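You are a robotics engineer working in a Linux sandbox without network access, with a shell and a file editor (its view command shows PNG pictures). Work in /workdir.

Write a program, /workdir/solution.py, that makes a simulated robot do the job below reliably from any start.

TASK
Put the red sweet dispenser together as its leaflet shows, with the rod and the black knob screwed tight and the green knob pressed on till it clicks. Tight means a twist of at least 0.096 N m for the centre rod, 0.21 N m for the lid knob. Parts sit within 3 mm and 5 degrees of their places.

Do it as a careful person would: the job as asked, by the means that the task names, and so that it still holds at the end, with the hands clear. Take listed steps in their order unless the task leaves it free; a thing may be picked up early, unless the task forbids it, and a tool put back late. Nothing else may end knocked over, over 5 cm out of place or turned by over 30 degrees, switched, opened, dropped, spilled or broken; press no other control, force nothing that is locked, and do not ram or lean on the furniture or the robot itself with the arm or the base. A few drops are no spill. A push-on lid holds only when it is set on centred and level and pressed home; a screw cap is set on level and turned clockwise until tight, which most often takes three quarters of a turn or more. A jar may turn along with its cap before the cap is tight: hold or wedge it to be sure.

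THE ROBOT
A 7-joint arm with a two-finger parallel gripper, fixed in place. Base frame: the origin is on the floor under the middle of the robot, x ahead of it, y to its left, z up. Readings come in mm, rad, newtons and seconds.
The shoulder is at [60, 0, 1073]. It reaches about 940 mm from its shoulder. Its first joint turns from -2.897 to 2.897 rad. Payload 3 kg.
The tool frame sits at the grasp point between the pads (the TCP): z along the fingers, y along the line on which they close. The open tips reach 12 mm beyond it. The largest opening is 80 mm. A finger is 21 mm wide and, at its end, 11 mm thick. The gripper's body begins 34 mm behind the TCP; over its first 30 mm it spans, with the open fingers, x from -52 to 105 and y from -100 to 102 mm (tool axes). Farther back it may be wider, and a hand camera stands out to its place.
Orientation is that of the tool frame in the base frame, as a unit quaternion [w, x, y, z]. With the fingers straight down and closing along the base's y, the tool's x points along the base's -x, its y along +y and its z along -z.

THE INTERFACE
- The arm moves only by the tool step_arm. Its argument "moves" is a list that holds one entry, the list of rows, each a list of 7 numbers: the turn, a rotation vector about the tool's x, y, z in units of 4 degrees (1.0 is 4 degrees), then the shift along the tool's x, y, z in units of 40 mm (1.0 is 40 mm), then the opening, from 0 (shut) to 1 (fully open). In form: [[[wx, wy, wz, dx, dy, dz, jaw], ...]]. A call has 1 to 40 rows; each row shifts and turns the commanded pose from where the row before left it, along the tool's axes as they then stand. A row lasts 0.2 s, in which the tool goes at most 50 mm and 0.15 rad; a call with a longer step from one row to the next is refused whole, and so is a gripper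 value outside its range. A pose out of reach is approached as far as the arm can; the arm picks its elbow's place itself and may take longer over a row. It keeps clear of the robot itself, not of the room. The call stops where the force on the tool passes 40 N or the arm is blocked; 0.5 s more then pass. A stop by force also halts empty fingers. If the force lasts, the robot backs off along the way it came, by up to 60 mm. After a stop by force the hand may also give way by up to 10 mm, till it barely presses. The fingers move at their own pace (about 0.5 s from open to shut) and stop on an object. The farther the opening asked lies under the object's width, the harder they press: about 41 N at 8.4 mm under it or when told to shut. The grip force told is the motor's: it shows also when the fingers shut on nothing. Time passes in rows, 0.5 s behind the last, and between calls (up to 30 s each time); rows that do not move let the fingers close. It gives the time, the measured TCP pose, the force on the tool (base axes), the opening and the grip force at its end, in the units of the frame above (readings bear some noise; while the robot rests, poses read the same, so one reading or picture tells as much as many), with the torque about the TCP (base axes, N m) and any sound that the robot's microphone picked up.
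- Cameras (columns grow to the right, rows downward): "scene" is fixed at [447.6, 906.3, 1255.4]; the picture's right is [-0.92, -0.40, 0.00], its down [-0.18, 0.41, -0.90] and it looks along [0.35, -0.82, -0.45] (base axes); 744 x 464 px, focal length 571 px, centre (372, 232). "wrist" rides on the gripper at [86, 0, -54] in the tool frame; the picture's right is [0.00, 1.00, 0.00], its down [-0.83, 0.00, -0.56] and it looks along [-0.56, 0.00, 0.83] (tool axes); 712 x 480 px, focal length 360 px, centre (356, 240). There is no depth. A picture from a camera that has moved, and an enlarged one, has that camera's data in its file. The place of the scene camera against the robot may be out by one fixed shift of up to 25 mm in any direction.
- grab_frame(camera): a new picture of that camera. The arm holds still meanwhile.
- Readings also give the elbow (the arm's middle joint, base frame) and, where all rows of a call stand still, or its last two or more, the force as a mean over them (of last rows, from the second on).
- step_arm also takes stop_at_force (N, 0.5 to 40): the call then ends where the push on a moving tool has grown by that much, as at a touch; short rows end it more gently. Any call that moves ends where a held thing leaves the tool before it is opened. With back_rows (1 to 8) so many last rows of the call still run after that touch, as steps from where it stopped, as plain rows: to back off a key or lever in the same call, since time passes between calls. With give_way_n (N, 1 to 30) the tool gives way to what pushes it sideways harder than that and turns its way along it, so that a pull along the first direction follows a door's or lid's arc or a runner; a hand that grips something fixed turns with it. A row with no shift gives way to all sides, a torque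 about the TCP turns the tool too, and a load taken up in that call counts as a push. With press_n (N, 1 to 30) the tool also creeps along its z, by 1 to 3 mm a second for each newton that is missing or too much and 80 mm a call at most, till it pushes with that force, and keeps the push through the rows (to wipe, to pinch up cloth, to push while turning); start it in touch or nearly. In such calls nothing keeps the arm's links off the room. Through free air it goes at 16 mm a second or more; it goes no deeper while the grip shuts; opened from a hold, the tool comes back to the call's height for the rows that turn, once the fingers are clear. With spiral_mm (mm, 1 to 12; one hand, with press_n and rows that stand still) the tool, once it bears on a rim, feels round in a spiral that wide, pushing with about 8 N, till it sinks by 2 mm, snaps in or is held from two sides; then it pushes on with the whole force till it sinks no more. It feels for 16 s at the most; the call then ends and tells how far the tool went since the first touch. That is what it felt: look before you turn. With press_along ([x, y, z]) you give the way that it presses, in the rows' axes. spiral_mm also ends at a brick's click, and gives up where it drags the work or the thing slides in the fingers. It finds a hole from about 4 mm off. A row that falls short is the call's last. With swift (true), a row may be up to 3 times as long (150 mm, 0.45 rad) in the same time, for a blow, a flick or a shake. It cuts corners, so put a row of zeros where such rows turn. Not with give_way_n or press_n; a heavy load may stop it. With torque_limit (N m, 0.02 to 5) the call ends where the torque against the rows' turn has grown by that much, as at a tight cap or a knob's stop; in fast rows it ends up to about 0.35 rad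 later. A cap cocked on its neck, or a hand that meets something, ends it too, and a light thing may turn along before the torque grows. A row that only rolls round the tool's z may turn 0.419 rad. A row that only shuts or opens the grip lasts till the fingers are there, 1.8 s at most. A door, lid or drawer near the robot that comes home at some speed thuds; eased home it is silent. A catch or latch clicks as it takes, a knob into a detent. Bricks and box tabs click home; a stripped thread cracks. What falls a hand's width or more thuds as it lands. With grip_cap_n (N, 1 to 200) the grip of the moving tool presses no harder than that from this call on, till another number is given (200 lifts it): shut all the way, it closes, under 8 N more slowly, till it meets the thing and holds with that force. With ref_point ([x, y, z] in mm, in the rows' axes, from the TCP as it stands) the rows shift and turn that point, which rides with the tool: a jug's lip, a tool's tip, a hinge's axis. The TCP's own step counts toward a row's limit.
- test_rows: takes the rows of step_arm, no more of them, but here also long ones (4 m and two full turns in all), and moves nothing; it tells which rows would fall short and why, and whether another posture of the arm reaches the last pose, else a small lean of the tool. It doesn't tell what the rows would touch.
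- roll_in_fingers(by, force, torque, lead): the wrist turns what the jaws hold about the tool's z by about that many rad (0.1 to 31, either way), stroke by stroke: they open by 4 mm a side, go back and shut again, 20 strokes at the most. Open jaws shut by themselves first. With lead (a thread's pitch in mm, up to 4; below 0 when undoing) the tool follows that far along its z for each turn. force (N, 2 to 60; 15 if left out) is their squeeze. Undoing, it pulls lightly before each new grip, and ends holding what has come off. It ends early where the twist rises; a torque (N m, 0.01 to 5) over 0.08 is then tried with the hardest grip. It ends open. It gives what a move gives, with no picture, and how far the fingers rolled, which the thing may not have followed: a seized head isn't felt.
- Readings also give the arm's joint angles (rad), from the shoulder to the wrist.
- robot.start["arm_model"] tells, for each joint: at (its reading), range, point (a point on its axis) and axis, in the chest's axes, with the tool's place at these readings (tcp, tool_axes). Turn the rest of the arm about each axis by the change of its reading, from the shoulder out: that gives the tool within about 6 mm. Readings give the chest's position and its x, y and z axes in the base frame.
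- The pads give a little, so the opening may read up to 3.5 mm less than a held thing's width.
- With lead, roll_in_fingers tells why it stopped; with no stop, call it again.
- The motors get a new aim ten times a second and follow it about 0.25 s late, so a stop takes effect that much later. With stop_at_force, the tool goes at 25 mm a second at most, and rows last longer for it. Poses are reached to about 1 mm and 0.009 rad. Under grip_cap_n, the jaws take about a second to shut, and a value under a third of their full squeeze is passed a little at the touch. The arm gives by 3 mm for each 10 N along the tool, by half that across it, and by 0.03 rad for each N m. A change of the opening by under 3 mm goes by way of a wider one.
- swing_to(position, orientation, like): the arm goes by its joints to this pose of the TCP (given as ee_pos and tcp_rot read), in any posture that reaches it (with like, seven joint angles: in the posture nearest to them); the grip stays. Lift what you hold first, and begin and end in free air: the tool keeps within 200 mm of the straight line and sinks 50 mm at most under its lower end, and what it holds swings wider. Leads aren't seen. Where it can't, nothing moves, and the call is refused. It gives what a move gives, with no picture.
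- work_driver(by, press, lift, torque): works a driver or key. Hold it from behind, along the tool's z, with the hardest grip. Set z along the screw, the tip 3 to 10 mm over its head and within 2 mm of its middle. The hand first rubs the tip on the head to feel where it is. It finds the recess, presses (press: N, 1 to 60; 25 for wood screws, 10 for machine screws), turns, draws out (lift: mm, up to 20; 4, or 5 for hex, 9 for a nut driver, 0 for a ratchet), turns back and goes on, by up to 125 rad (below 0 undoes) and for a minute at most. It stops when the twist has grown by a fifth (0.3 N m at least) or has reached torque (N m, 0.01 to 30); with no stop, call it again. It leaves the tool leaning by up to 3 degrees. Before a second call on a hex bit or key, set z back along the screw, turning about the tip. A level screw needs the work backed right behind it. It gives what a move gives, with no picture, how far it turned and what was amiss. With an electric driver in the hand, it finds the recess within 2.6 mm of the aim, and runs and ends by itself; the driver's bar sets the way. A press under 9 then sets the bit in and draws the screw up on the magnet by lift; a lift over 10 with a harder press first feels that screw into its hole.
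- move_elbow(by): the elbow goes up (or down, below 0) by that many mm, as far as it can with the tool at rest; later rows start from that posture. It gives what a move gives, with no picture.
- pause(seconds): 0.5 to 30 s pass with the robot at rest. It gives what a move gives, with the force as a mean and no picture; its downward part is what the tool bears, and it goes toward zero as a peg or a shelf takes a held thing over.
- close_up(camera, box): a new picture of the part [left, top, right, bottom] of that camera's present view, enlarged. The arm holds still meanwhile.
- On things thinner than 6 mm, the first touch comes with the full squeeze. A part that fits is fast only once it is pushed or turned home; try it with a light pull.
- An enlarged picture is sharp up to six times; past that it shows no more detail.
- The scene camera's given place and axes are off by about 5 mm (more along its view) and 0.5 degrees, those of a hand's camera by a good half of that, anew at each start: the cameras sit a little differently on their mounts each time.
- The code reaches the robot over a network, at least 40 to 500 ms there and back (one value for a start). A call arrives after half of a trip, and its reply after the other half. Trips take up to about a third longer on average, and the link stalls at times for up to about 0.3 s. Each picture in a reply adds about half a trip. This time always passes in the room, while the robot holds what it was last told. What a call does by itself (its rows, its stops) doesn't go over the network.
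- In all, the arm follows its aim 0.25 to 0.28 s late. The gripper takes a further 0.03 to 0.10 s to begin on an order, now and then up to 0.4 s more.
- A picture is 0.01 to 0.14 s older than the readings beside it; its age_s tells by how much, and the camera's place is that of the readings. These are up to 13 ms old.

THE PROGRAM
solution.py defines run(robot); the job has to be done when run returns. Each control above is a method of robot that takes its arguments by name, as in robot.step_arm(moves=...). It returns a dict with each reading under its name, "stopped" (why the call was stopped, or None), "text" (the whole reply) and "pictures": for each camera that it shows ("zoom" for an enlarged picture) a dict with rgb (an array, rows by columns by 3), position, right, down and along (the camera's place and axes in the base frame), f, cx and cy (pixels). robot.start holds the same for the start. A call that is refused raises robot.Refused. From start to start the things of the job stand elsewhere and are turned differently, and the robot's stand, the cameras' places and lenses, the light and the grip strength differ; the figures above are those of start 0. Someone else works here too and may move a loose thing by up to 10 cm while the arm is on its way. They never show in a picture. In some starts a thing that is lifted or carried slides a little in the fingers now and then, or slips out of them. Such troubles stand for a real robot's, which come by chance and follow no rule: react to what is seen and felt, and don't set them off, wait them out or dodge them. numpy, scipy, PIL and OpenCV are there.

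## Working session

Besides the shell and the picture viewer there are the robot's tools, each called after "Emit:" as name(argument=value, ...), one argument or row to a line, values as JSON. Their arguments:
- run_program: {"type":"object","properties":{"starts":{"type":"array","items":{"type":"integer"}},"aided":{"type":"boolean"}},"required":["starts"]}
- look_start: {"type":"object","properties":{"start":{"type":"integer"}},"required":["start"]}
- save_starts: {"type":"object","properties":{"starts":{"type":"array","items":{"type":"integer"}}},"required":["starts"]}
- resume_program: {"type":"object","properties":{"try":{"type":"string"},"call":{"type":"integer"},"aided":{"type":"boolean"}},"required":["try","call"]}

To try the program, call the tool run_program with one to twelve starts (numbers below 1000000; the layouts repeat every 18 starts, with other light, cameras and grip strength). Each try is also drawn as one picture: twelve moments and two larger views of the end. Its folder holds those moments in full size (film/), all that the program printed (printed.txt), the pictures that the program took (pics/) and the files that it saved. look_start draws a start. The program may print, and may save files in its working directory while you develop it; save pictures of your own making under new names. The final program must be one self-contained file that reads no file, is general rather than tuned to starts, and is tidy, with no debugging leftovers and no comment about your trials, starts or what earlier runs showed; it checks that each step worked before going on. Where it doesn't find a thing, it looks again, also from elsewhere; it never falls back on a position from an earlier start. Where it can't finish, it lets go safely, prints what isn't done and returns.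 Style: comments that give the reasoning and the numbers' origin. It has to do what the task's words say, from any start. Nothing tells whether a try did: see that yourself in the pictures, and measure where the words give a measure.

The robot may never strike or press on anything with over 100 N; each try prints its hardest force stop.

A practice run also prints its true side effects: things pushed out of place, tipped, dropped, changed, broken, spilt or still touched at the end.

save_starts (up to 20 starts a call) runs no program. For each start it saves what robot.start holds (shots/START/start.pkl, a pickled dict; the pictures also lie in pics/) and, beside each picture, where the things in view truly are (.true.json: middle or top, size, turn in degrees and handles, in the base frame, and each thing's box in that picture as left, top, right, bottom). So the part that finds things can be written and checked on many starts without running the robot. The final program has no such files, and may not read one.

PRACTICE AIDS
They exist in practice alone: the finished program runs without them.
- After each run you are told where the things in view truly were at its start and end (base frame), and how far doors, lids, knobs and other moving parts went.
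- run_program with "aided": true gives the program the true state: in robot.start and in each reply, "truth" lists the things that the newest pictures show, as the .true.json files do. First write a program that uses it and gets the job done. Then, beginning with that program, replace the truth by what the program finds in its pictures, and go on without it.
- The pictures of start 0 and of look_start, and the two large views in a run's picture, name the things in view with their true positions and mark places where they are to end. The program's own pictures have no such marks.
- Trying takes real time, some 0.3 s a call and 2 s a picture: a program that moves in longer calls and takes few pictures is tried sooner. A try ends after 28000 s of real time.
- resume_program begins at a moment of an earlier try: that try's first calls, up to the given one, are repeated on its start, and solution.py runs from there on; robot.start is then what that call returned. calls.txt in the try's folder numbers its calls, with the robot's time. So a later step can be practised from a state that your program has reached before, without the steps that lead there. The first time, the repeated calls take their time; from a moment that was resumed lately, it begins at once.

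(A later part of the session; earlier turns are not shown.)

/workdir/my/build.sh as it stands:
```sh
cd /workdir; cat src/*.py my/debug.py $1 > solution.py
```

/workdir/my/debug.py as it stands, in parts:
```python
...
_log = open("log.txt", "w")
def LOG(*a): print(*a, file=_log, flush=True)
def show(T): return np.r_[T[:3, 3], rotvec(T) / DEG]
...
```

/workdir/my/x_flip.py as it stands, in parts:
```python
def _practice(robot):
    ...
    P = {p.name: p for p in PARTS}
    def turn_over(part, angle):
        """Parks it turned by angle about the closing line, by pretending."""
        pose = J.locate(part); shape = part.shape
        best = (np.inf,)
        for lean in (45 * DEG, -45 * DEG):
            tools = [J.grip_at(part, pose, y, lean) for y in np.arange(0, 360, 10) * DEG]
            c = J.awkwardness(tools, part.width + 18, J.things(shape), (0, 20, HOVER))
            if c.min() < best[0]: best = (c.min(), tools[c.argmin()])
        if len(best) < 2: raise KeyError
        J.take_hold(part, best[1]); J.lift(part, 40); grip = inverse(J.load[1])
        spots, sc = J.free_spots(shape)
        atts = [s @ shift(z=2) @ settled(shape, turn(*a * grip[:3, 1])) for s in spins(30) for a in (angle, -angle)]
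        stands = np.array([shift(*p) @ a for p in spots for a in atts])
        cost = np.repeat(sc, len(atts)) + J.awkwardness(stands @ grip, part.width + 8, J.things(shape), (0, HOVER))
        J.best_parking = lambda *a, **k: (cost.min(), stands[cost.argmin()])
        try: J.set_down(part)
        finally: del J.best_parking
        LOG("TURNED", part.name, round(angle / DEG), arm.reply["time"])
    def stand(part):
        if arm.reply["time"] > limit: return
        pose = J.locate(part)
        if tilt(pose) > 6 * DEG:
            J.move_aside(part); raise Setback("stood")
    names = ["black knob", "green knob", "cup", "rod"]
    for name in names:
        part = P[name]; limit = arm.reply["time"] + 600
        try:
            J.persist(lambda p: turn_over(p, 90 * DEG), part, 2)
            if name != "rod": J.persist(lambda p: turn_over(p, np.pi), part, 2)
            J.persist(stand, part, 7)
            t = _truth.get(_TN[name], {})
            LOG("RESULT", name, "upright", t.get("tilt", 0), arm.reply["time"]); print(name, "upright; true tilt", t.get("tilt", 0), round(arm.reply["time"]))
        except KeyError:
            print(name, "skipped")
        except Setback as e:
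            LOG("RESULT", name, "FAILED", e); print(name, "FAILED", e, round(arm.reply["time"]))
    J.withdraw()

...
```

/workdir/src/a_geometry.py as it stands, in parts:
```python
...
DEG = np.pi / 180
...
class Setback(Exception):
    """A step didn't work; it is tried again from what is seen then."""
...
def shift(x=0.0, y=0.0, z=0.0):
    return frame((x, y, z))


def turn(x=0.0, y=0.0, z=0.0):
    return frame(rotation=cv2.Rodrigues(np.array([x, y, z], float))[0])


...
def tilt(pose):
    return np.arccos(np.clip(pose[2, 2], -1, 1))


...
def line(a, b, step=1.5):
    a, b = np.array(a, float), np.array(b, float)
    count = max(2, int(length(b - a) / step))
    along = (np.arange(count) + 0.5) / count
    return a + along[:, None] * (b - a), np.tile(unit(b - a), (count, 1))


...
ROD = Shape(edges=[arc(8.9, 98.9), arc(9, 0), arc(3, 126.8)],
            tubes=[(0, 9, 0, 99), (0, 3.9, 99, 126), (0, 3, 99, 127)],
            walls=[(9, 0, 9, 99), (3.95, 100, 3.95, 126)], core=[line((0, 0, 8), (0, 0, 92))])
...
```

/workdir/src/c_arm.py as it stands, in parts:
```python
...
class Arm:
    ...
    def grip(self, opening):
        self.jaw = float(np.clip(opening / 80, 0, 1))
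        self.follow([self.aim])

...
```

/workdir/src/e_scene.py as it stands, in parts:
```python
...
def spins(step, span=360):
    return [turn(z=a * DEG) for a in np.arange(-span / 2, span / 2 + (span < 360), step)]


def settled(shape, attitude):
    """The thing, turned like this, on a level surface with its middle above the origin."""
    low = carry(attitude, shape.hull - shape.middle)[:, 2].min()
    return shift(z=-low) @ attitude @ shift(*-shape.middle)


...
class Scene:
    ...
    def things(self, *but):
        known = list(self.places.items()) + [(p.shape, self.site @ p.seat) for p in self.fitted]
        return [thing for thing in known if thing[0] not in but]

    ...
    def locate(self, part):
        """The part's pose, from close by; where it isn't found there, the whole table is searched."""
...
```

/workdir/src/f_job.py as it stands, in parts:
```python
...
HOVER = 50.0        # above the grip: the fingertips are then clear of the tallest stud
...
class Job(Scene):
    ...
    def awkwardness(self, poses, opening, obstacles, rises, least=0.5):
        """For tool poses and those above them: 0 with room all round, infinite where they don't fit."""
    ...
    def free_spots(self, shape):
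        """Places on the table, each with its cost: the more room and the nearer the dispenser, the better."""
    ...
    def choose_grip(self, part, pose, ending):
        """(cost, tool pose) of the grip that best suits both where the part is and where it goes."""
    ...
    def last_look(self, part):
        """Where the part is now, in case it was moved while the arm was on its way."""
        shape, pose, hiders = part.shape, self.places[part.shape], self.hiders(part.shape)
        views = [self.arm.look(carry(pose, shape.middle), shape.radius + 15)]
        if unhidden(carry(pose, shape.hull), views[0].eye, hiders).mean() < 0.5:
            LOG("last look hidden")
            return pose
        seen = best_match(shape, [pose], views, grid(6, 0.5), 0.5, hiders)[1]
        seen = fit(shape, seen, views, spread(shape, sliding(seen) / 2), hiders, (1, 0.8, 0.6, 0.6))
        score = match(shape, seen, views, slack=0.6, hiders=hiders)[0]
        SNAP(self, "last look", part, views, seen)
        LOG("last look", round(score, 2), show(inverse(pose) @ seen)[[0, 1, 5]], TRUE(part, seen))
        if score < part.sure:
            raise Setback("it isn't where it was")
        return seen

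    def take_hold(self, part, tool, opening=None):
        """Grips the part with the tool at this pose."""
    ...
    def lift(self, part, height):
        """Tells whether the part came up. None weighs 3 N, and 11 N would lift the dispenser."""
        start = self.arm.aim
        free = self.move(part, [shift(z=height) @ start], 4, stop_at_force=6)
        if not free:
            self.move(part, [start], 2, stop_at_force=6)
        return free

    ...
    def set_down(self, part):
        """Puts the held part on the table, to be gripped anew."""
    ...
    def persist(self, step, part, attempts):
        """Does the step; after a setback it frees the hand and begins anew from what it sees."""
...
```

```bash
cd /workdir && export OMP_NUM_THREADS=1 OPENBLAS_NUM_THREADS=1; python3 - <<'E'
def sub(f,a,b,n=1):
    s=open(f).read(); assert s.count(a)==n,(f,a,s.count(a)); open(f,'w').write(s.replace(a,b))
sub('src/f_job.py','''        if score < part.sure:
            raise Setback("it isn't where it was")''','''        # A part that has toppled matches less well; an empty place scores under 0.3.
        if score < (0.38 if tilt(pose) > 6 * DEG else part.sure):
            raise Setback("it isn't where it was")''')
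f='my/x_flip.py'
s=open(f).read(); i=s.index('    def turn_over'); j=s.index('    def stand(')
s=s[:i]+'''    def turn_over(part, angle):
        """Parks it turned by angle about the closing line."""
        pose = J.locate(part); shape = part.shape
        spots, sc = J.free_spots(shape); sc = sc + rng.uniform(0, 1, len(sc))
        def ending(part, grip, least=0.5):
            atts = [s @ shift(z=2 + 8 * (shape is ROD)) @ settled(shape, turn(*a * grip[:3, 1])) for s in spins(30) for a in (angle, -angle)]
            stands = np.array([shift(*p) @ a for p in spots for a in atts])
            cost = np.repeat(sc, len(atts)) + J.awkwardness(stands @ grip, part.width + 8, J.things(shape), (0, HOVER), least)
            cost = cost + noise[:len(cost)]
            return cost.min(), stands[cost.argmin()]
        noise = rng.uniform(0, 3, 1000)
        cost, tool = J.choose_grip(part, pose, ending)
        if tool is None: raise KeyError
        J.take_hold(part, tool); J.lift(part, 40)
        J.best_parking = ending
        try: J.set_down(part)
        finally: del J.best_parking
        LOG("TURNED", part.name, round(angle / DEG), arm.reply["time"])
'''+s[j:]
s=s.replace('''    P = {p''','''    rng = np.random.default_rng(int(robot.start["ee_pos"][0] * 10) % 1000)
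    P = {p''')
s=s.replace('''            J.persist(lambda p: turn_over(p, 90 * DEG), part, 2)
            if name != "rod": J.persist(lambda p: turn_over(p, np.pi), part, 2)
''','''            J.persist(lambda p: turn_over(p, (25 if name == "rod" else 80) * DEG), part, 2)
            if name != "rod":
                try: J.persist(lambda p: turn_over(p, 170 * DEG), part, 2)
                except (KeyError, Setback): LOG("NOT FLIPPED")
''')
open(f,'w').write(s)
E
sed -i 's/^def LOG(\*a): print/def LOG(*a):\n    if a[0] != "  free": print/' my/debug.py
sh my/build.sh my/x_flip.py; python3 -c "import solution"; rm -f log.txt snaps.pkl
```

```text
(no output)
```

Emit:
run_program(
  starts=[55,57,58,63],
  aided=true,
)

```text
start 55: the program ran to its end; ended at 487 s after 206 calls; force stops 0; side effects: none; picture: runs/030_start55/film.png
truly, at the start (base frame, mm): drive gear middle [592.0, -215.0, 750.0], turned 85.0 degrees; portion wheel middle [565.0, 394.0, 753.0], turned -167.0 degrees; guard plate middle [489.0, 240.0, 747.0], turned 118.0 degrees; dispenser drum middle [834.0, 360.0, 795.0], turned -113.0 degrees; dispenser lid middle [653.0, 223.0, 752.0], turned -124.0 degrees; catch cup middle [474.0, -155.0, 757.0], turned 50.0 degrees; centre rod middle [712.0, -238.0, 816.0], turned -77.0 degrees; lid knob middle [706.0, -330.0, 750.0], turned 166.0 degrees; turning knob middle [646.0, -322.0, 752.0], turned -113.0 degrees; peg board middle [699.0, -182.0, 754.0], turned -77.0 degrees; dispenser base middle [594.0, 31.0, 795.0], turned -90.0 degrees
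truly, at the end (base frame, mm): drive gear middle [592.0, -215.0, 750.0], turned 85.0 degrees; portion wheel middle [565.0, 394.0, 753.0], turned -167.0 degrees; guard plate middle [489.0, 240.0, 747.0], turned 118.0 degrees; dispenser drum middle [834.0, 360.0, 795.0], turned -113.0 degrees; dispenser lid middle [653.0, 223.0, 752.0], turned -124.0 degrees; catch cup middle [510.0, -87.0, 757.0], turned -11.0 degrees; centre rod middle [689.0, 365.0, 804.0], turned 48.0 degrees; lid knob middle [706.0, -330.0, 750.0], turned 166.0 degrees; turning knob middle [646.0, -322.0, 752.0], turned -113.0 degrees; dispenser base middle [594.0, 31.0, 795.0], turned -90.0 degrees
black knob skipped
green knob skipped
cup upright; true tilt 0 272
rod upright; true tilt 0 480

start 57: the program ran to its end; ended at 1151 s after 382 calls; force stops 0; side effects: none; picture: runs/030_start57/film.png
truly, at the start (base frame, mm): drive gear middle [314.0, -445.0, 750.0], turned 68.0 degrees; portion wheel middle [625.0, -34.0, 753.0], turned 7.0 degrees; guard plate middle [540.0, -131.0, 747.0], turned 138.0 degrees; dispenser drum middle [834.0, -241.0, 795.0], turned -126.0 degrees; dispenser lid middle [641.0, -220.0, 752.0], turned -46.0 degrees; catch cup middle [217.0, -507.0, 757.0], turned 70.0 degrees; centre rod middle [396.0, -644.0, 816.0], turned -134.0 degrees; lid knob middle [304.0, -576.0, 750.0], turned -160.0 degrees; turning knob middle [325.0, -704.0, 752.0], turned -88.0 degrees; dispenser base middle [477.0, -363.0, 795.0], turned -135.0 degrees
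truly, at the end (base frame, mm): drive gear middle [314.0, -445.0, 750.0], turned 68.0 degrees; portion wheel middle [625.0, -34.0, 753.0], turned 7.0 degrees; guard plate middle [540.0, -131.0, 747.0], turned 138.0 degrees; dispenser drum middle [834.0, -241.0, 795.0], turned -126.0 degrees; dispenser lid middle [641.0, -220.0, 752.0], turned -46.0 degrees; catch cup middle [354.0, -365.0, 766.0], turned 131.0 degrees; centre rod middle [480.0, -780.0, 804.0], turned -107.0 degrees; lid knob middle [304.0, -576.0, 750.0], turned -160.0 degrees; turning knob middle [325.0, -704.0, 752.0], turned -88.0 degrees; dispenser base middle [477.0, -363.0, 795.0], turned -135.0 degrees
black knob skipped
green knob skipped
cup upright; true tilt 85 936
rod upright; true tilt 0 1144

start 58: the program ran to its end; ended at 1359 s after 464 calls; force stops 0; side effects: none; picture: runs/030_start58/film.png
truly, at the start (base frame, mm): drive gear middle [626.0, 84.0, 750.0], turned 20.0 degrees; portion wheel middle [280.0, 399.0, 753.0], turned 20.0 degrees; guard plate middle [387.0, 285.0, 747.0], turned -132.0 degrees; dispenser drum middle [373.0, 528.0, 795.0], turned -85.0 degrees; dispenser lid middle [477.0, 399.0, 752.0], turned 137.0 degrees; catch cup middle [705.0, -64.0, 757.0], turned -91.0 degrees; centre rod middle [781.0, 114.0, 816.0], turned -48.0 degrees; lid knob middle [537.0, 47.0, 750.0], turned 122.0 degrees; turning knob middle [867.0, 31.0, 752.0], turned -17.0 degrees; dispenser base middle [504.0, 194.0, 795.0], turned -45.0 degrees
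truly, at the end (base frame, mm): drive gear middle [626.0, 84.0, 750.0], turned 20.0 degrees; portion wheel middle [280.0, 399.0, 753.0], turned 20.0 degrees; guard plate middle [387.0, 285.0, 747.0], turned -132.0 degrees; dispenser drum middle [373.0, 528.0, 795.0], turned -85.0 degrees; dispenser lid middle [477.0, 399.0, 752.0], turned 137.0 degrees; catch cup middle [681.0, -112.0, 766.0], turned -80.0 degrees; centre rod middle [650.0, -75.0, 804.0], turned 176.0 degrees; lid knob middle [502.0, 78.0, 750.0], turned 108.0 degrees; turning knob middle [867.0, 31.0, 752.0], turned -17.0 degrees; dispenser base middle [504.0, 194.0, 795.0], turned -45.0 degrees; dispenser leaflet middle [715.0, 411.0, 873.0], turned -45.0 degrees
black knob upright; true tilt 0 280
green knob skipped
cup upright; true tilt 86 1146
rod upright; true tilt 0 1354

start 63: the program ran to its end; ended at 598 s after 230 calls; force stops 0; side effects: none; picture: runs/030_start63/film.png
truly, at the start (base frame, mm): drive gear middle [535.0, -133.0, 750.0], turned 11.0 degrees; portion wheel middle [463.0, 399.0, 753.0], turned -38.0 degrees; guard plate middle [452.0, 246.0, 747.0], turned -82.0 degrees; dispenser drum middle [762.0, 428.0, 795.0], turned 81.0 degrees; dispenser lid middle [656.0, 283.0, 752.0], turned -93.0 degrees; catch cup middle [433.0, -96.0, 757.0], turned -123.0 degrees; centre rod middle [633.0, -213.0, 816.0], turned -90.0 degrees; lid knob middle [552.0, -231.0, 750.0], turned 24.0 degrees; turning knob middle [706.0, -166.0, 752.0], turned 64.0 degrees; peg board middle [633.0, -155.0, 754.0], turned -90.0 degrees
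truly, at the end (base frame, mm): drive gear middle [536.0, -130.0, 750.0], turned 8.0 degrees; portion wheel middle [462.0, 399.0, 753.0], turned -38.0 degrees; guard plate middle [452.0, 246.0, 747.0], turned -82.0 degrees; dispenser drum middle [762.0, 428.0, 795.0], turned 81.0 degrees; dispenser lid middle [656.0, 283.0, 752.0], turned -93.0 degrees; catch cup middle [460.0, -35.0, 757.0], turned -112.0 degrees; centre rod middle [423.0, -203.0, 749.0], turned -164.0 degrees; lid knob middle [634.0, 398.0, 750.0], turned -151.0 degrees; turning knob middle [706.0, -166.0, 752.0], turned 64.0 degrees; dispenser base middle [544.0, 81.0, 795.0], turned -90.0 degrees; peg board middle [633.0, -155.0, 754.0], turned -90.0 degrees
black knob upright; true tilt 0 279
green knob skipped
cup upright; true tilt 0 487
rod FAILED rod: the held thing left the tool; the commanded pose is now the measured one 595
```

```bash
cd /workdir; ls; ls runs | tail -30; wc src/*.py my/debug.py; cat my/brief.sh; cat my/x_flip.py
```

```text
my
pics
runs
shots
solution.py
src
start0
024_start23
024_start24
024_start25
024_start28
024_start29
024_start31
024_start32
024_start33
024_start34
024_start35
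025_start36
025_start37
025_start38
025_start39
025_start40
025_start41
025_start44
025_start45
025_start46
025_start48
025_start49
025_start53
029_start54
029_start57
029_start58
029_start62
030_start55
030_start57
030_start58
030_start63
   284   1708  12700 src/a_geometry.py
   288   1925  14694 src/b_vision.py
   143    828   7217 src/c_arm.py
   221   1636  10892 src/d_plan.py
   457   3068  24574 src/e_scene.py
   615   3791  32058 src/f_job.py
    44    365   3040 my/debug.py
  2052  13321 105175 total
# usage: brief.sh dir from-pattern [n]
sed -n "/$2/,\$p" $1/log.txt | grep -vE "^  free|likeliest (board|gear|wheel|guard|lid|drum)" | cut -c1-${4:-170} | head -${3:-40}


def _practice(robot):
    """Lays parts down, stands knobs on their heads, and lets the program right them."""
    J = Job(Arm(robot)); arm = J.arm
    first = J.find_dispenser(); J.find_furniture([first]); J.measure_dispenser()
    views = [first] + J.survey(); J.find_furniture(views); J.note_all(views)
    rng = np.random.default_rng(int(robot.start["ee_pos"][0] * 10) % 1000)
    P = {p.name: p for p in PARTS}
    def turn_over(part, angle):
        """Parks it turned by angle about the closing line."""
        pose = J.locate(part); shape = part.shape
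        spots, sc = J.free_spots(shape); sc = sc + rng.uniform(0, 1, len(sc))
        def ending(part, grip, least=0.5):
            atts = [s @ shift(z=2 + 8 * (shape is ROD)) @ settled(shape, turn(*a * grip[:3, 1])) for s in spins(30) for a in (angle, -angle)]
            stands = np.array([shift(*p) @ a for p in spots for a in atts])
            cost = np.repeat(sc, len(atts)) + J.awkwardness(stands @ grip, part.width + 8, J.things(shape), (0, HOVER), least)
            cost = cost + noise[:len(cost)]
            return cost.min(), stands[cost.argmin()]
        noise = rng.uniform(0, 3, 1000)
        cost, tool = J.choose_grip(part, pose, ending)
        if tool is None: raise KeyError
        J.take_hold(part, tool); J.lift(part, 40)
        J.best_parking = ending
        try: J.set_down(part)
        finally: del J.best_parking
        LOG("TURNED", part.name, round(angle / DEG), arm.reply["time"])
    def stand(part):
        if arm.reply["time"] > limit: return
        pose = J.locate(part)
        if tilt(pose) > 6 * DEG:
            J.move_aside(part); raise Setback("stood")
    names = ["black knob", "green knob", "cup", "rod"]
    for name in names:
        part = P[name]; limit = arm.reply["time"] + 600
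        try:
            J.persist(lambda p: turn_over(p, (25 if name == "rod" else 80) * DEG), part, 2)
            if name != "rod":
                try: J.persist(lambda p: turn_over(p, 170 * DEG), part, 2)
                except (KeyError, Setback): LOG("NOT FLIPPED")
            J.persist(stand, part, 7)
            t = _truth.get(_TN[name], {})
            LOG("RESULT", name, "upright", t.get("tilt", 0), arm.reply["time"]); print(name, "upright; true tilt", t.get("tilt", 0), round(arm.reply["time"]))
        except KeyError:
            print(name, "skipped")
        except Setback as e:
            LOG("RESULT", name, "FAILED", e); print(name, "FAILED", e, round(arm.reply["time"]))
    J.withdraw()


def run(robot):
    _practice(_Spy(robot))
```

```bash
cd /workdir; cat src/a_geometry.py src/c_arm.py
```

```text
"""Puts the sweet dispenser together in the order of its leaflet.

Each thing has a small model of its edges and its bulk. The edges are fitted to
the hand camera's pictures: on the table, in the fingers and in the finished
place. The bulk is what the hand is planned around. Lengths are in mm, angles
in rad unless named otherwise, and poses are 4 x 4 matrices in the base frame.
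"""
import itertools
from contextlib import suppress
from functools import cache

import cv2
import numpy as np
from scipy.optimize import least_squares
from scipy.spatial.transform import Rotation

DEG = np.pi / 180
UP = np.array([0.0, 0.0, 1.0])


class Setback(Exception):
    """A step didn't work; it is tried again from what is seen then."""


# ---------------------------------------------------------------- poses

def frame(position=(0, 0, 0), rotation=np.eye(3)):
    pose = np.eye(4)
    pose[:3, :3], pose[:3, 3] = rotation, position
    return pose


def shift(x=0.0, y=0.0, z=0.0):
    return frame((x, y, z))


def turn(x=0.0, y=0.0, z=0.0):
    return frame(rotation=cv2.Rodrigues(np.array([x, y, z], float))[0])


def inverse(pose):
    return frame(-pose[:3, :3].T @ pose[:3, 3], pose[:3, :3].T)


def carry(pose, points):
    return np.asarray(points, float) @ pose[:3, :3].T + pose[:3, 3]


def nudge(six):
    return shift(*six[:3]) @ turn(*six[3:])


def rotvec(pose):
    return Rotation.from_matrix(pose[:3, :3]).as_rotvec()


def length(vectors):
    return np.linalg.norm(vectors, axis=-1)


def unit(vectors):
    return vectors / (length(vectors)[..., None] + 1e-12)


def wrap(angle):
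    return (angle + np.pi) % (2 * np.pi) - np.pi


def heading(pose):
    return np.arctan2(pose[1, 0], pose[0, 0])


def tilt(pose):
    return np.arccos(np.clip(pose[2, 2], -1, 1))


def apart(a, b):
    return length(a[:3, 3] - b[:3, 3])


def swing(a, b):
    """The shortest turn that takes direction a to direction b."""
    axis = np.cross(a, b)
    return turn(*unit(axis) * np.arctan2(length(axis), np.dot(a, b)))


DOWN = turn(y=np.pi)    # fingers down, camera on the robot's side


def hand(yaw, lean=0.0):
    """A downward tool; with lean its fingers point away from the camera's side."""
    return turn(z=yaw) @ DOWN @ turn(y=-lean)


# ---------------------------------------------------------------- shapes

def arc(radius, z, x=0.0, y=0.0, span=(0, 360)):
    """Points and tangents of a level circle, or of a part of it."""
    count = max(48, int(radius * (span[1] - span[0]) * DEG / 1.5))
    a = np.linspace(*span, count, endpoint=False) * DEG
    return (np.c_[x + radius * np.cos(a), y + radius * np.sin(a), np.full(count, z)],
            np.c_[-np.sin(a), np.cos(a), np.zeros(count)])


def line(a, b, step=1.5):
    a, b = np.array(a, float), np.array(b, float)
    count = max(2, int(length(b - a) / step))
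    along = (np.arange(count) + 0.5) / count
    return a + along[:, None] * (b - a), np.tile(unit(b - a), (count, 1))


def spoke(degrees, r0, r1, z):
    c, s = np.cos(degrees * DEG), np.sin(degrees * DEG)
    return line((r0 * c, r0 * s, z), (r1 * c, r1 * s, z))


def outline(*corners):
    return [line(a, b) for a, b in zip(corners, corners[1:] + corners[:1])]


class Shape:
    """A thing in its own frame, whose origin is the middle of its foot.

    edges: its sharp edges. tubes: round solids (inner radius, outer radius,
    bottom, top). boxes: solids (low corner, high corner). walls: round sides
    whose outline shows (radius, bottom, radius, top). core: points inside it,
    which show its colour from any side. opaque: the tubes that can't be seen
    through, where those aren't all.
    """

    def __init__(self, edges=(), tubes=(), boxes=(), walls=(), colour=None, core=(),
                 opaque=None):
        self.points = np.vstack([np.zeros((0, 3))] + [e[0] for e in edges])
        self.tangents = np.vstack([np.zeros((0, 3))] + [e[1] for e in edges])
        self.tubes, self.boxes, self.walls = tubes, np.array(boxes, float), walls
        self.colour, self.opaque = colour, opaque or tubes
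        self.core = np.vstack([np.zeros((0, 3))] + [e[0][::4] for e in core])
        self.hull = np.vstack([self.points[::4]] + [arc(outer, z)[0][::4] for _, outer, *ends in tubes
                                                    for z in np.linspace(*ends, 3)])
        self.middle = np.array([0, 0, self.hull[:, 2].max(initial=0) / 2])
        self.radius = length(self.hull - self.middle).max(initial=0)
        # The slant at which it tips over; a tall thing can rest on its side.
        self.tipping = np.arctan2(self.hull[:, 0].max(initial=0), self.middle[2])
        self.tall = bool(self.tipping < 63 * DEG)

    def edges(self, eye, most):
        """Of about `most` points on edges and side outlines, those that can be seen from eye."""
        points, tangents = [self.points], [self.tangents]
        for r0, z0, r1, z1 in self.walls:
            away = length(eye[:2])
            if away > 1.2 * max(r0, r1):
                for side in (-1, 1):
                    a = np.arctan2(eye[1], eye[0]) + side * np.arccos(r1 / away)
                    c, s = np.cos(a), np.sin(a)
                    # Long straight lines are common in a room, so they get no more say than a rim.
                    p, t = line((r0 * c, r0 * s, z0), (r1 * c, r1 * s, z1), max(1.5, (z1 - z0) / 24))
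                    points.append(p)
                    tangents.append(t)
        every = 1 + sum(map(len, points)) // most
        points, tangents = np.vstack(points)[::every], np.vstack(tangents)[::every]
        seen = ~self.hides(points, eye)
        return points[seen], tangents[seen]

    def hides(self, points, eye, skin=0.4):
        """Which points have this solid between them and eye."""
        hidden = np.zeros(len(points), bool)
        ray = eye - points
        ray[abs(ray) < 1e-9] = 1e-9

        def slab(axis, low, high):
            t = (np.array([[low + skin], [high - skin]]) - points[:, axis]) / ray[:, axis]
            return t.min(0), t.max(0)

        def barrel(radius):
            a, b = (ray[:, :2] ** 2).sum(1), (ray[:, :2] * points[:, :2]).sum(1)
            root = np.sqrt(np.maximum(b * b - a * ((points[:, :2] ** 2).sum(1) - radius ** 2), 0))
            return (-b - root) / a, (-b + root) / a

        def common(*spans):
            return (np.max([s[0] for s in spans], 0).clip(0),
                    np.min([s[1] for s in spans], 0).clip(max=1))

        for inner, outer, bottom, top in self.opaque:
            enter, leave = common(slab(2, bottom, top), barrel(outer - skin))
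            bore = barrel(inner + skin)
            hidden |= (enter < leave) & ~((inner > 0) & (bore[0] <= enter) & (leave <= bore[1]))
        for low, high in self.boxes:
            enter, leave = common(*(slab(k, low[k], high[k]) for k in range(3)))
            hidden |= enter < leave
        return hidden

    def distance(self, points):
        """How far each point is from the solid (below 0 inside it)."""
        def beyond(*excess):
            return (np.sqrt(sum(np.maximum(e, 0) ** 2 for e in excess))
                    + np.minimum(np.maximum.reduce(excess), 0))

        x, y, z = np.moveaxis(points, -1, 0)
        radius = np.hypot(x, y)
        found = [beyond(np.maximum(inner - radius, radius - outer) if inner else radius - outer,
                        np.maximum(bottom - z, z - top))
                 for inner, outer, bottom, top in self.tubes]
        found += [beyond(*(np.maximum(a - v, v - b) for a, v, b in zip(low, (x, y, z), high)))
                  for low, high in self.boxes]
        return np.minimum.reduce(found)


def stacked(layers):
    """One shape for (shape, height) pairs on a common axis; only the lowest has boxes."""
    def lifted(tubes, z):
        return [(inner, outer, bottom + z, top + z) for inner, outer, bottom, top in tubes]

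    return Shape(edges=[(shape.points + z * UP, shape.tangents) for shape, z in layers],
                 tubes=[t for shape, z in layers for t in lifted(shape.tubes, z)],
                 opaque=[t for shape, z in layers for t in lifted(shape.opaque, z)],
                 walls=[(r0, z0 + z, r1, z1 + z) for shape, z in layers for r0, z0, r1, z1 in shape.walls],
                 boxes=layers[0][0].boxes)


# All sizes below were measured in enlarged pictures taken from several sides.
# The dispenser's frame has x away from the chute and the side box towards -y.
# Boxes reach down into the table, so that nothing can seem to fit under them.
STUD_TOP = 110.5
PIN = (0.0, -93.8)
TRAY_RING = (-109.0, 0.0)
BASE = Shape(
    edges=[arc(58.8, 102.7), arc(56.5, 103.4), arc(54.5, 101.3), arc(48.8, 94.5),
           arc(3, STUD_TOP), arc(3.75, 70.6, *PIN),
           arc(27.5, 12.4, *TRAY_RING), arc(30.6, 12.3, *TRAY_RING),
           line((-144, -34, 6), (-144, 34, 6)),
           *(line((-143, y, 6), (-70, y, 6)) for y in (-35, 35)),
           spoke(155, 23, 41, 65.6), spoke(205, 23, 41, 65.6)],
    tubes=[(0, 65.7, 0, 11), (0, 58.8, 0, 65.6), (48.8, 58.8, 65, 94.5), (54.5, 58.8, 94, 101.6),
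           (56, 58.8, 101, 103), (0, 5.5, 65, 102), (0, 3.3, 102, STUD_TOP)],
    boxes=[((-19, -112, -20), (19, -55, 60)), ((-144, -35, -20), (-55, 35, 6)),
           ((-83, -19, 44), (-55, 19, 60)), ((-2.5, -96, 60), (2.5, -91, 71))],
    colour="red",
    core=[arc(50, 100), arc(52, 20), arc(35, 50), arc(15, 3, *TRAY_RING), arc(10, 30, 0, -98),
          arc(12, 50, 0, -75), arc(10, 10, 0, -98)])

# The table top, and in its frame the shelving at its right edge and the wall behind.
TABLE_FRONT = Shape(edges=[line((-300, -413, 0), (-300, 413, 0))])
TABLE_SIDES = Shape(edges=[line((-300, y, 0), (300, y, 0)) for y in (-413, 413)])
TABLE = Shape(boxes=[((-300, -413, -40), (300, 413, 0))])
SHELVING = Shape(boxes=[((-177, -900, 28), (320, -421, 65)), ((-179, -900, 28), (-167, -421, 143)),
                        ((-119, -900, 348), (320, -421, 465)), ((305, -900, 0), (500, 900, 900))])

# The leaflet is an A3 card that leans back from its lower edge; its stand fills the room behind.
LEAFLET_LEAN = 30 * DEG
LEAFLET = Shape(edges=outline((0, -210, 0), (0, 210, 0), (0, 210, 297), (0, -210, 297)),
                boxes=[((0, -210, 0), (100, 210, 297))])
BOARD = Shape(edges=outline((-85, -30, 12), (85, -30, 12), (85, 30, 12), (-85, 30, 12)),
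              boxes=[((-85, -30, -20), (85, 30, 12))], colour="wood",
              core=[line((-78, y, 9), (78, y, 9)) for y in (-20, 20)])

# The parts' edges are rounded off, so they show about 1 mm inside the parts' full heights.
GEAR = Shape(edges=[arc(12, 18.7), arc(5.9, 19.3), arc(12, 4.3), arc(37.8, 3.8)],
             tubes=[(6, 37.5, 0, 3.8), (6, 12, 0, 19)], walls=[(12, 4.5, 12, 18.7)],
             colour="yellow", core=[arc(30, 3), arc(18, 3)])
WHEEL = Shape(edges=[arc(18, 24.9), arc(12.5, 25.4), arc(44.8, 12.9), arc(44.8, 0.3)],
              tubes=[(12.5, 44.8, 0.3, 13), (12.5, 18, 0.3, 25)], walls=[(17.9, 14, 17.9, 24.9)],
              colour="white", core=[arc(43, 12), arc(15.2, 24)])
# The guard's plate spans 240 degrees; in its place the gap faces +x.
GUARD = Shape(edges=[arc(23.9, 13.5), arc(18.6, 14.2), arc(48.2, 2, span=(60, 300)),
                     spoke(60, 25, 48, 2), spoke(300, 25, 48, 2)],
              tubes=[(18.6, 48, 0, 2.2), (18.6, 24, 0, 13.8)], walls=[(24, 3, 24, 13.5)],
              colour="blue", core=[arc(38, 2, span=(66, 294)), arc(21.3, 13)])
ROD = Shape(edges=[arc(8.9, 98.9), arc(9, 0), arc(3, 126.8)],
            tubes=[(0, 9, 0, 99), (0, 3.9, 99, 126), (0, 3, 99, 127)],
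            walls=[(9, 0, 9, 99), (3.95, 100, 3.95, 126)], core=[line((0, 0, 8), (0, 0, 92))])
# Of the clear drum, mainly a frosted band at each end shows.
DRUM = Shape(edges=[arc(50.65, z) for z in (0.3, 3.3, 106.4, 109.4)]
             + [arc(53.8, z) for z in (-0.5, 3.1, 106, 108.8)],
             tubes=[(50.7, 54, 0, 110)], opaque=[(50.7, 53.8, 0, 3), (50.7, 53.8, 106.3, 109)])
LID = Shape(edges=[arc(19.5, 22.9), arc(4.4, 23.4), arc(58.8, 8.8), arc(58.8, 0.2)],
            tubes=[(0, 58.8, 0, 9), (0, 19.5, 0, 23.1)], walls=[(19.5, 10, 19.5, 22.9)],
            colour="red", core=[arc(50, 8), arc(30, 8)])
BLACK_KNOB = Shape(edges=[arc(15, 18.2), arc(15, 0.5)], tubes=[(0, 15, 0.5, 18.4)],
                   walls=[(14.9, 1, 14.9, 18)], colour="black", core=[arc(10, 15), arc(10, 6)])
GREEN_KNOB = Shape(edges=[arc(17, 22.5), arc(17, 0.6)], tubes=[(0, 17, 0.6, 22.7)],
                   walls=[(16.8, 1, 16.8, 22)], colour="green", core=[arc(12, 19), arc(12, 8)])
CUP = Shape(edges=[arc(27.4, 33.3), arc(25.8, 33.8), arc(24.9, 0)],
            tubes=[(25.5, 26, 0, 33.4), (0, 24.9, 0, 2)], walls=[(25.1, 0, 27.4, 33.3)])

# ---------------------------------------------------------------- moving

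def partway(a, b, share):
    return shift(*(b[:3, 3] - a[:3, 3]) * share) @ a @ turn(*rotvec(inverse(a) @ b) * share)


def between(a, b, step, turn_step):
    """Poses on the straight way from a to b, without a."""
    count = max(1, int(np.ceil(max(apart(a, b) / step,
                                   length(rotvec(inverse(a) @ b)) / turn_step))))
    return [partway(a, b, k / count) for k in range(1, count + 1)]


class Linkage:
    """The arm model of robot.start, to foresee the way of a swing."""

    def __init__(self, start):
        model = start["arm_model"]
        self.at, self.axes = np.array(model["at"]), np.array(model["axis"])
        self.points = np.array(model["point"]) + start["chest position"]
        self.tool = frame(np.add(model["tcp"], start["chest position"]), np.transpose(model["tool_axes"]))

    def forward(self, angles):
        """The tool's pose, and its shift and turn for each rad of each joint."""
        pose, axes, points = np.eye(4), [], []
        for point, axis, angle in zip(self.points, self.axes, angles - self.at):
            pose = pose @ shift(*point) @ turn(*axis * angle) @ shift(*-point)
            axes.append(pose[:3, :3] @ axis)
            points.append(carry(pose, point))
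        pose = pose @ self.tool
        return pose, np.hstack([np.cross(axes, pose[:3, 3] - points), axes]).T

    def nearest(self, goal, like):
        """The joint angles nearest to `like` that bring the tool to the goal."""
        angles, weights = like, np.array([1, 1, 1, 200, 200, 200])      # 200 mm: the hand's length
        for _ in range(30):
            pose, slopes = self.forward(angles)
            slopes = weights[:, None] * slopes
            miss = weights * np.r_[(goal - pose)[:3, 3], rotvec(goal @ inverse(pose))]
            step = np.linalg.solve(slopes.T @ slopes + np.eye(7), slopes.T @ miss + 0.5 * (like - angles))
            angles = angles + step / max(1, 4 * length(step))
        return angles

    def sway(self, start, end):
        """How far the hand leaves its straight way while the joints go evenly from start to end."""
        first, last = self.forward(start)[0], self.forward(end)[0]
        marks = [(0, 0, 0), (100, 0, -60), (0, 100, -60), (0, -100, -60), (0, 0, -200)]
        straight = unpolar((polar(first) + polar(last)) / 2)
        return length(carry(self.forward((start + end) / 2)[0], marks) - carry(straight, marks)).max()


class Arm:
    """The robot's controls in terms of poses.

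    Rows go on from the commanded pose, which the robot doesn't tell. The tool
    sticks up to 1 mm to either side of it, so `aim` averages the readings.
    """

    def __init__(self, robot):
        self.robot, self.linkage = robot, Linkage(robot.start)
        self.error = np.zeros(6)        # of the hand camera on its mount
        self.offset = np.zeros(3)       # of the pose readings against the camera's places
        self.heard = ""
        self.take(robot.start)
        self.jaw = 0.0 if robot.start["grip_force"] > 5 else min(self.width / 80, 1.0)

    def take(self, reply, goal=None):
        """Notes a reply; goal is the commanded pose where that is known."""
        w, x, y, z = reply["tcp_rot"]
        self.pose = frame(reply["ee_pos"] + self.offset,
                          Rotation.from_quat([x, y, z, w]).as_matrix())
        self.reply, self.width = reply, reply["grip_width"]
        self.force = np.array(reply.get("mean force", reply["force"]))
        self.heard += "".join(text for text in reply["text"].splitlines() if text.startswith("heard"))
        if goal is None:
            self.aim, self.samples = self.pose, 0
        else:
            self.samples += 1
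            self.aim = partway(goal, self.pose, max(1 / self.samples, 0.25))
        return reply

    def rows(self, poses):
        changes = [inverse(a) @ b for a, b in zip([self.aim] + poses, poses)]
        return [np.r_[rotvec(c) / (4 * DEG), c[:3, 3] / 40, self.jaw].tolist() for c in changes]

    def follow(self, poses, step=40.0, turn_step=0.13, rest=0, **options):
        """Goes through these poses, then rests for some rows; tells whether it got there."""
        poses = [p for a, b in zip([self.aim] + poses, poses) for p in between(a, b, step, turn_step)]
        poses += poses[-1:] * rest
        while poses:
            now, poses = poses[:40], poses[40:]
            reply = self.robot.step_arm(moves=[self.rows(now)], **options)
            whole = not reply["stopped"] and "out of reach" not in reply["text"]
            self.take(reply, now[-1] if whole and "press_n" not in options else None)
            if not whole:
                return False
        return True

    def swing_to(self, pose, room):
        """Goes to the pose by the joints, unless the hand would stray farther than room on the way."""
        now = np.array(self.reply["joint angles"])
        for like in (joints(pose), now):
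            angles = self.linkage.nearest(pose, like)
            if self.linkage.sway(now, angles) < room:
                x, y, z, w = Rotation.from_matrix(pose[:3, :3]).as_quat()
                try:
                    reply = self.robot.swing_to(position=(pose[:3, 3] - self.offset).tolist(),
                                                orientation=[w, x, y, z], like=angles.tolist())
                except self.robot.Refused:
                    LOG("  swing refused", polar(pose), angles)
                    continue
                self.take(reply, None if reply["stopped"] else pose)
                if abs(angles - reply["joint angles"]).max() > 0.1: LOG("  joints differ", angles, reply["joint angles"])
                if reply["stopped"]:
                    raise Setback(reply["stopped"])
                return True
            LOG("  sway", round(self.linkage.sway(now, angles)), round(room), now, angles)
        return False

    def grip(self, opening):
        self.jaw = float(np.clip(opening / 80, 0, 1))
        self.follow([self.aim])

    def look(self, point=None, radius=0.0):
        """A picture of the hand camera, enlarged to the ball round point if there is one."""
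        if point is None:
            picture = self.robot.grab_frame(camera="wrist")["pictures"]["wrist"]
        else:
            lens = self.robot.start["pictures"]["wrist"]
            size = np.array(lens["rgb"].shape[1::-1])
            *across, depth = carry(inverse(self.pose @ MOUNT @ nudge(self.error)), point)
            scale = lens["f"] / max(depth, 1)
            half = size / 2 * np.clip(2 * radius * scale / size[1], 1 / 6, 1)
            middle = np.clip(np.array(across) * scale + size / 2, half, size - half)
            box = np.rint(np.r_[middle - half, middle + half]).astype(int).tolist()
            picture = self.robot.close_up(camera="wrist", box=box)["pictures"]["zoom"]
        view = View(picture, self.error, self.width)
        # Everything is measured by the camera, so its idea of the tool's place counts.
        change = view.tool[:3, 3] - self.pose[:3, 3]
        self.offset, self.aim, self.pose = self.offset + change, shift(*change) @ self.aim, view.tool
        return view
```

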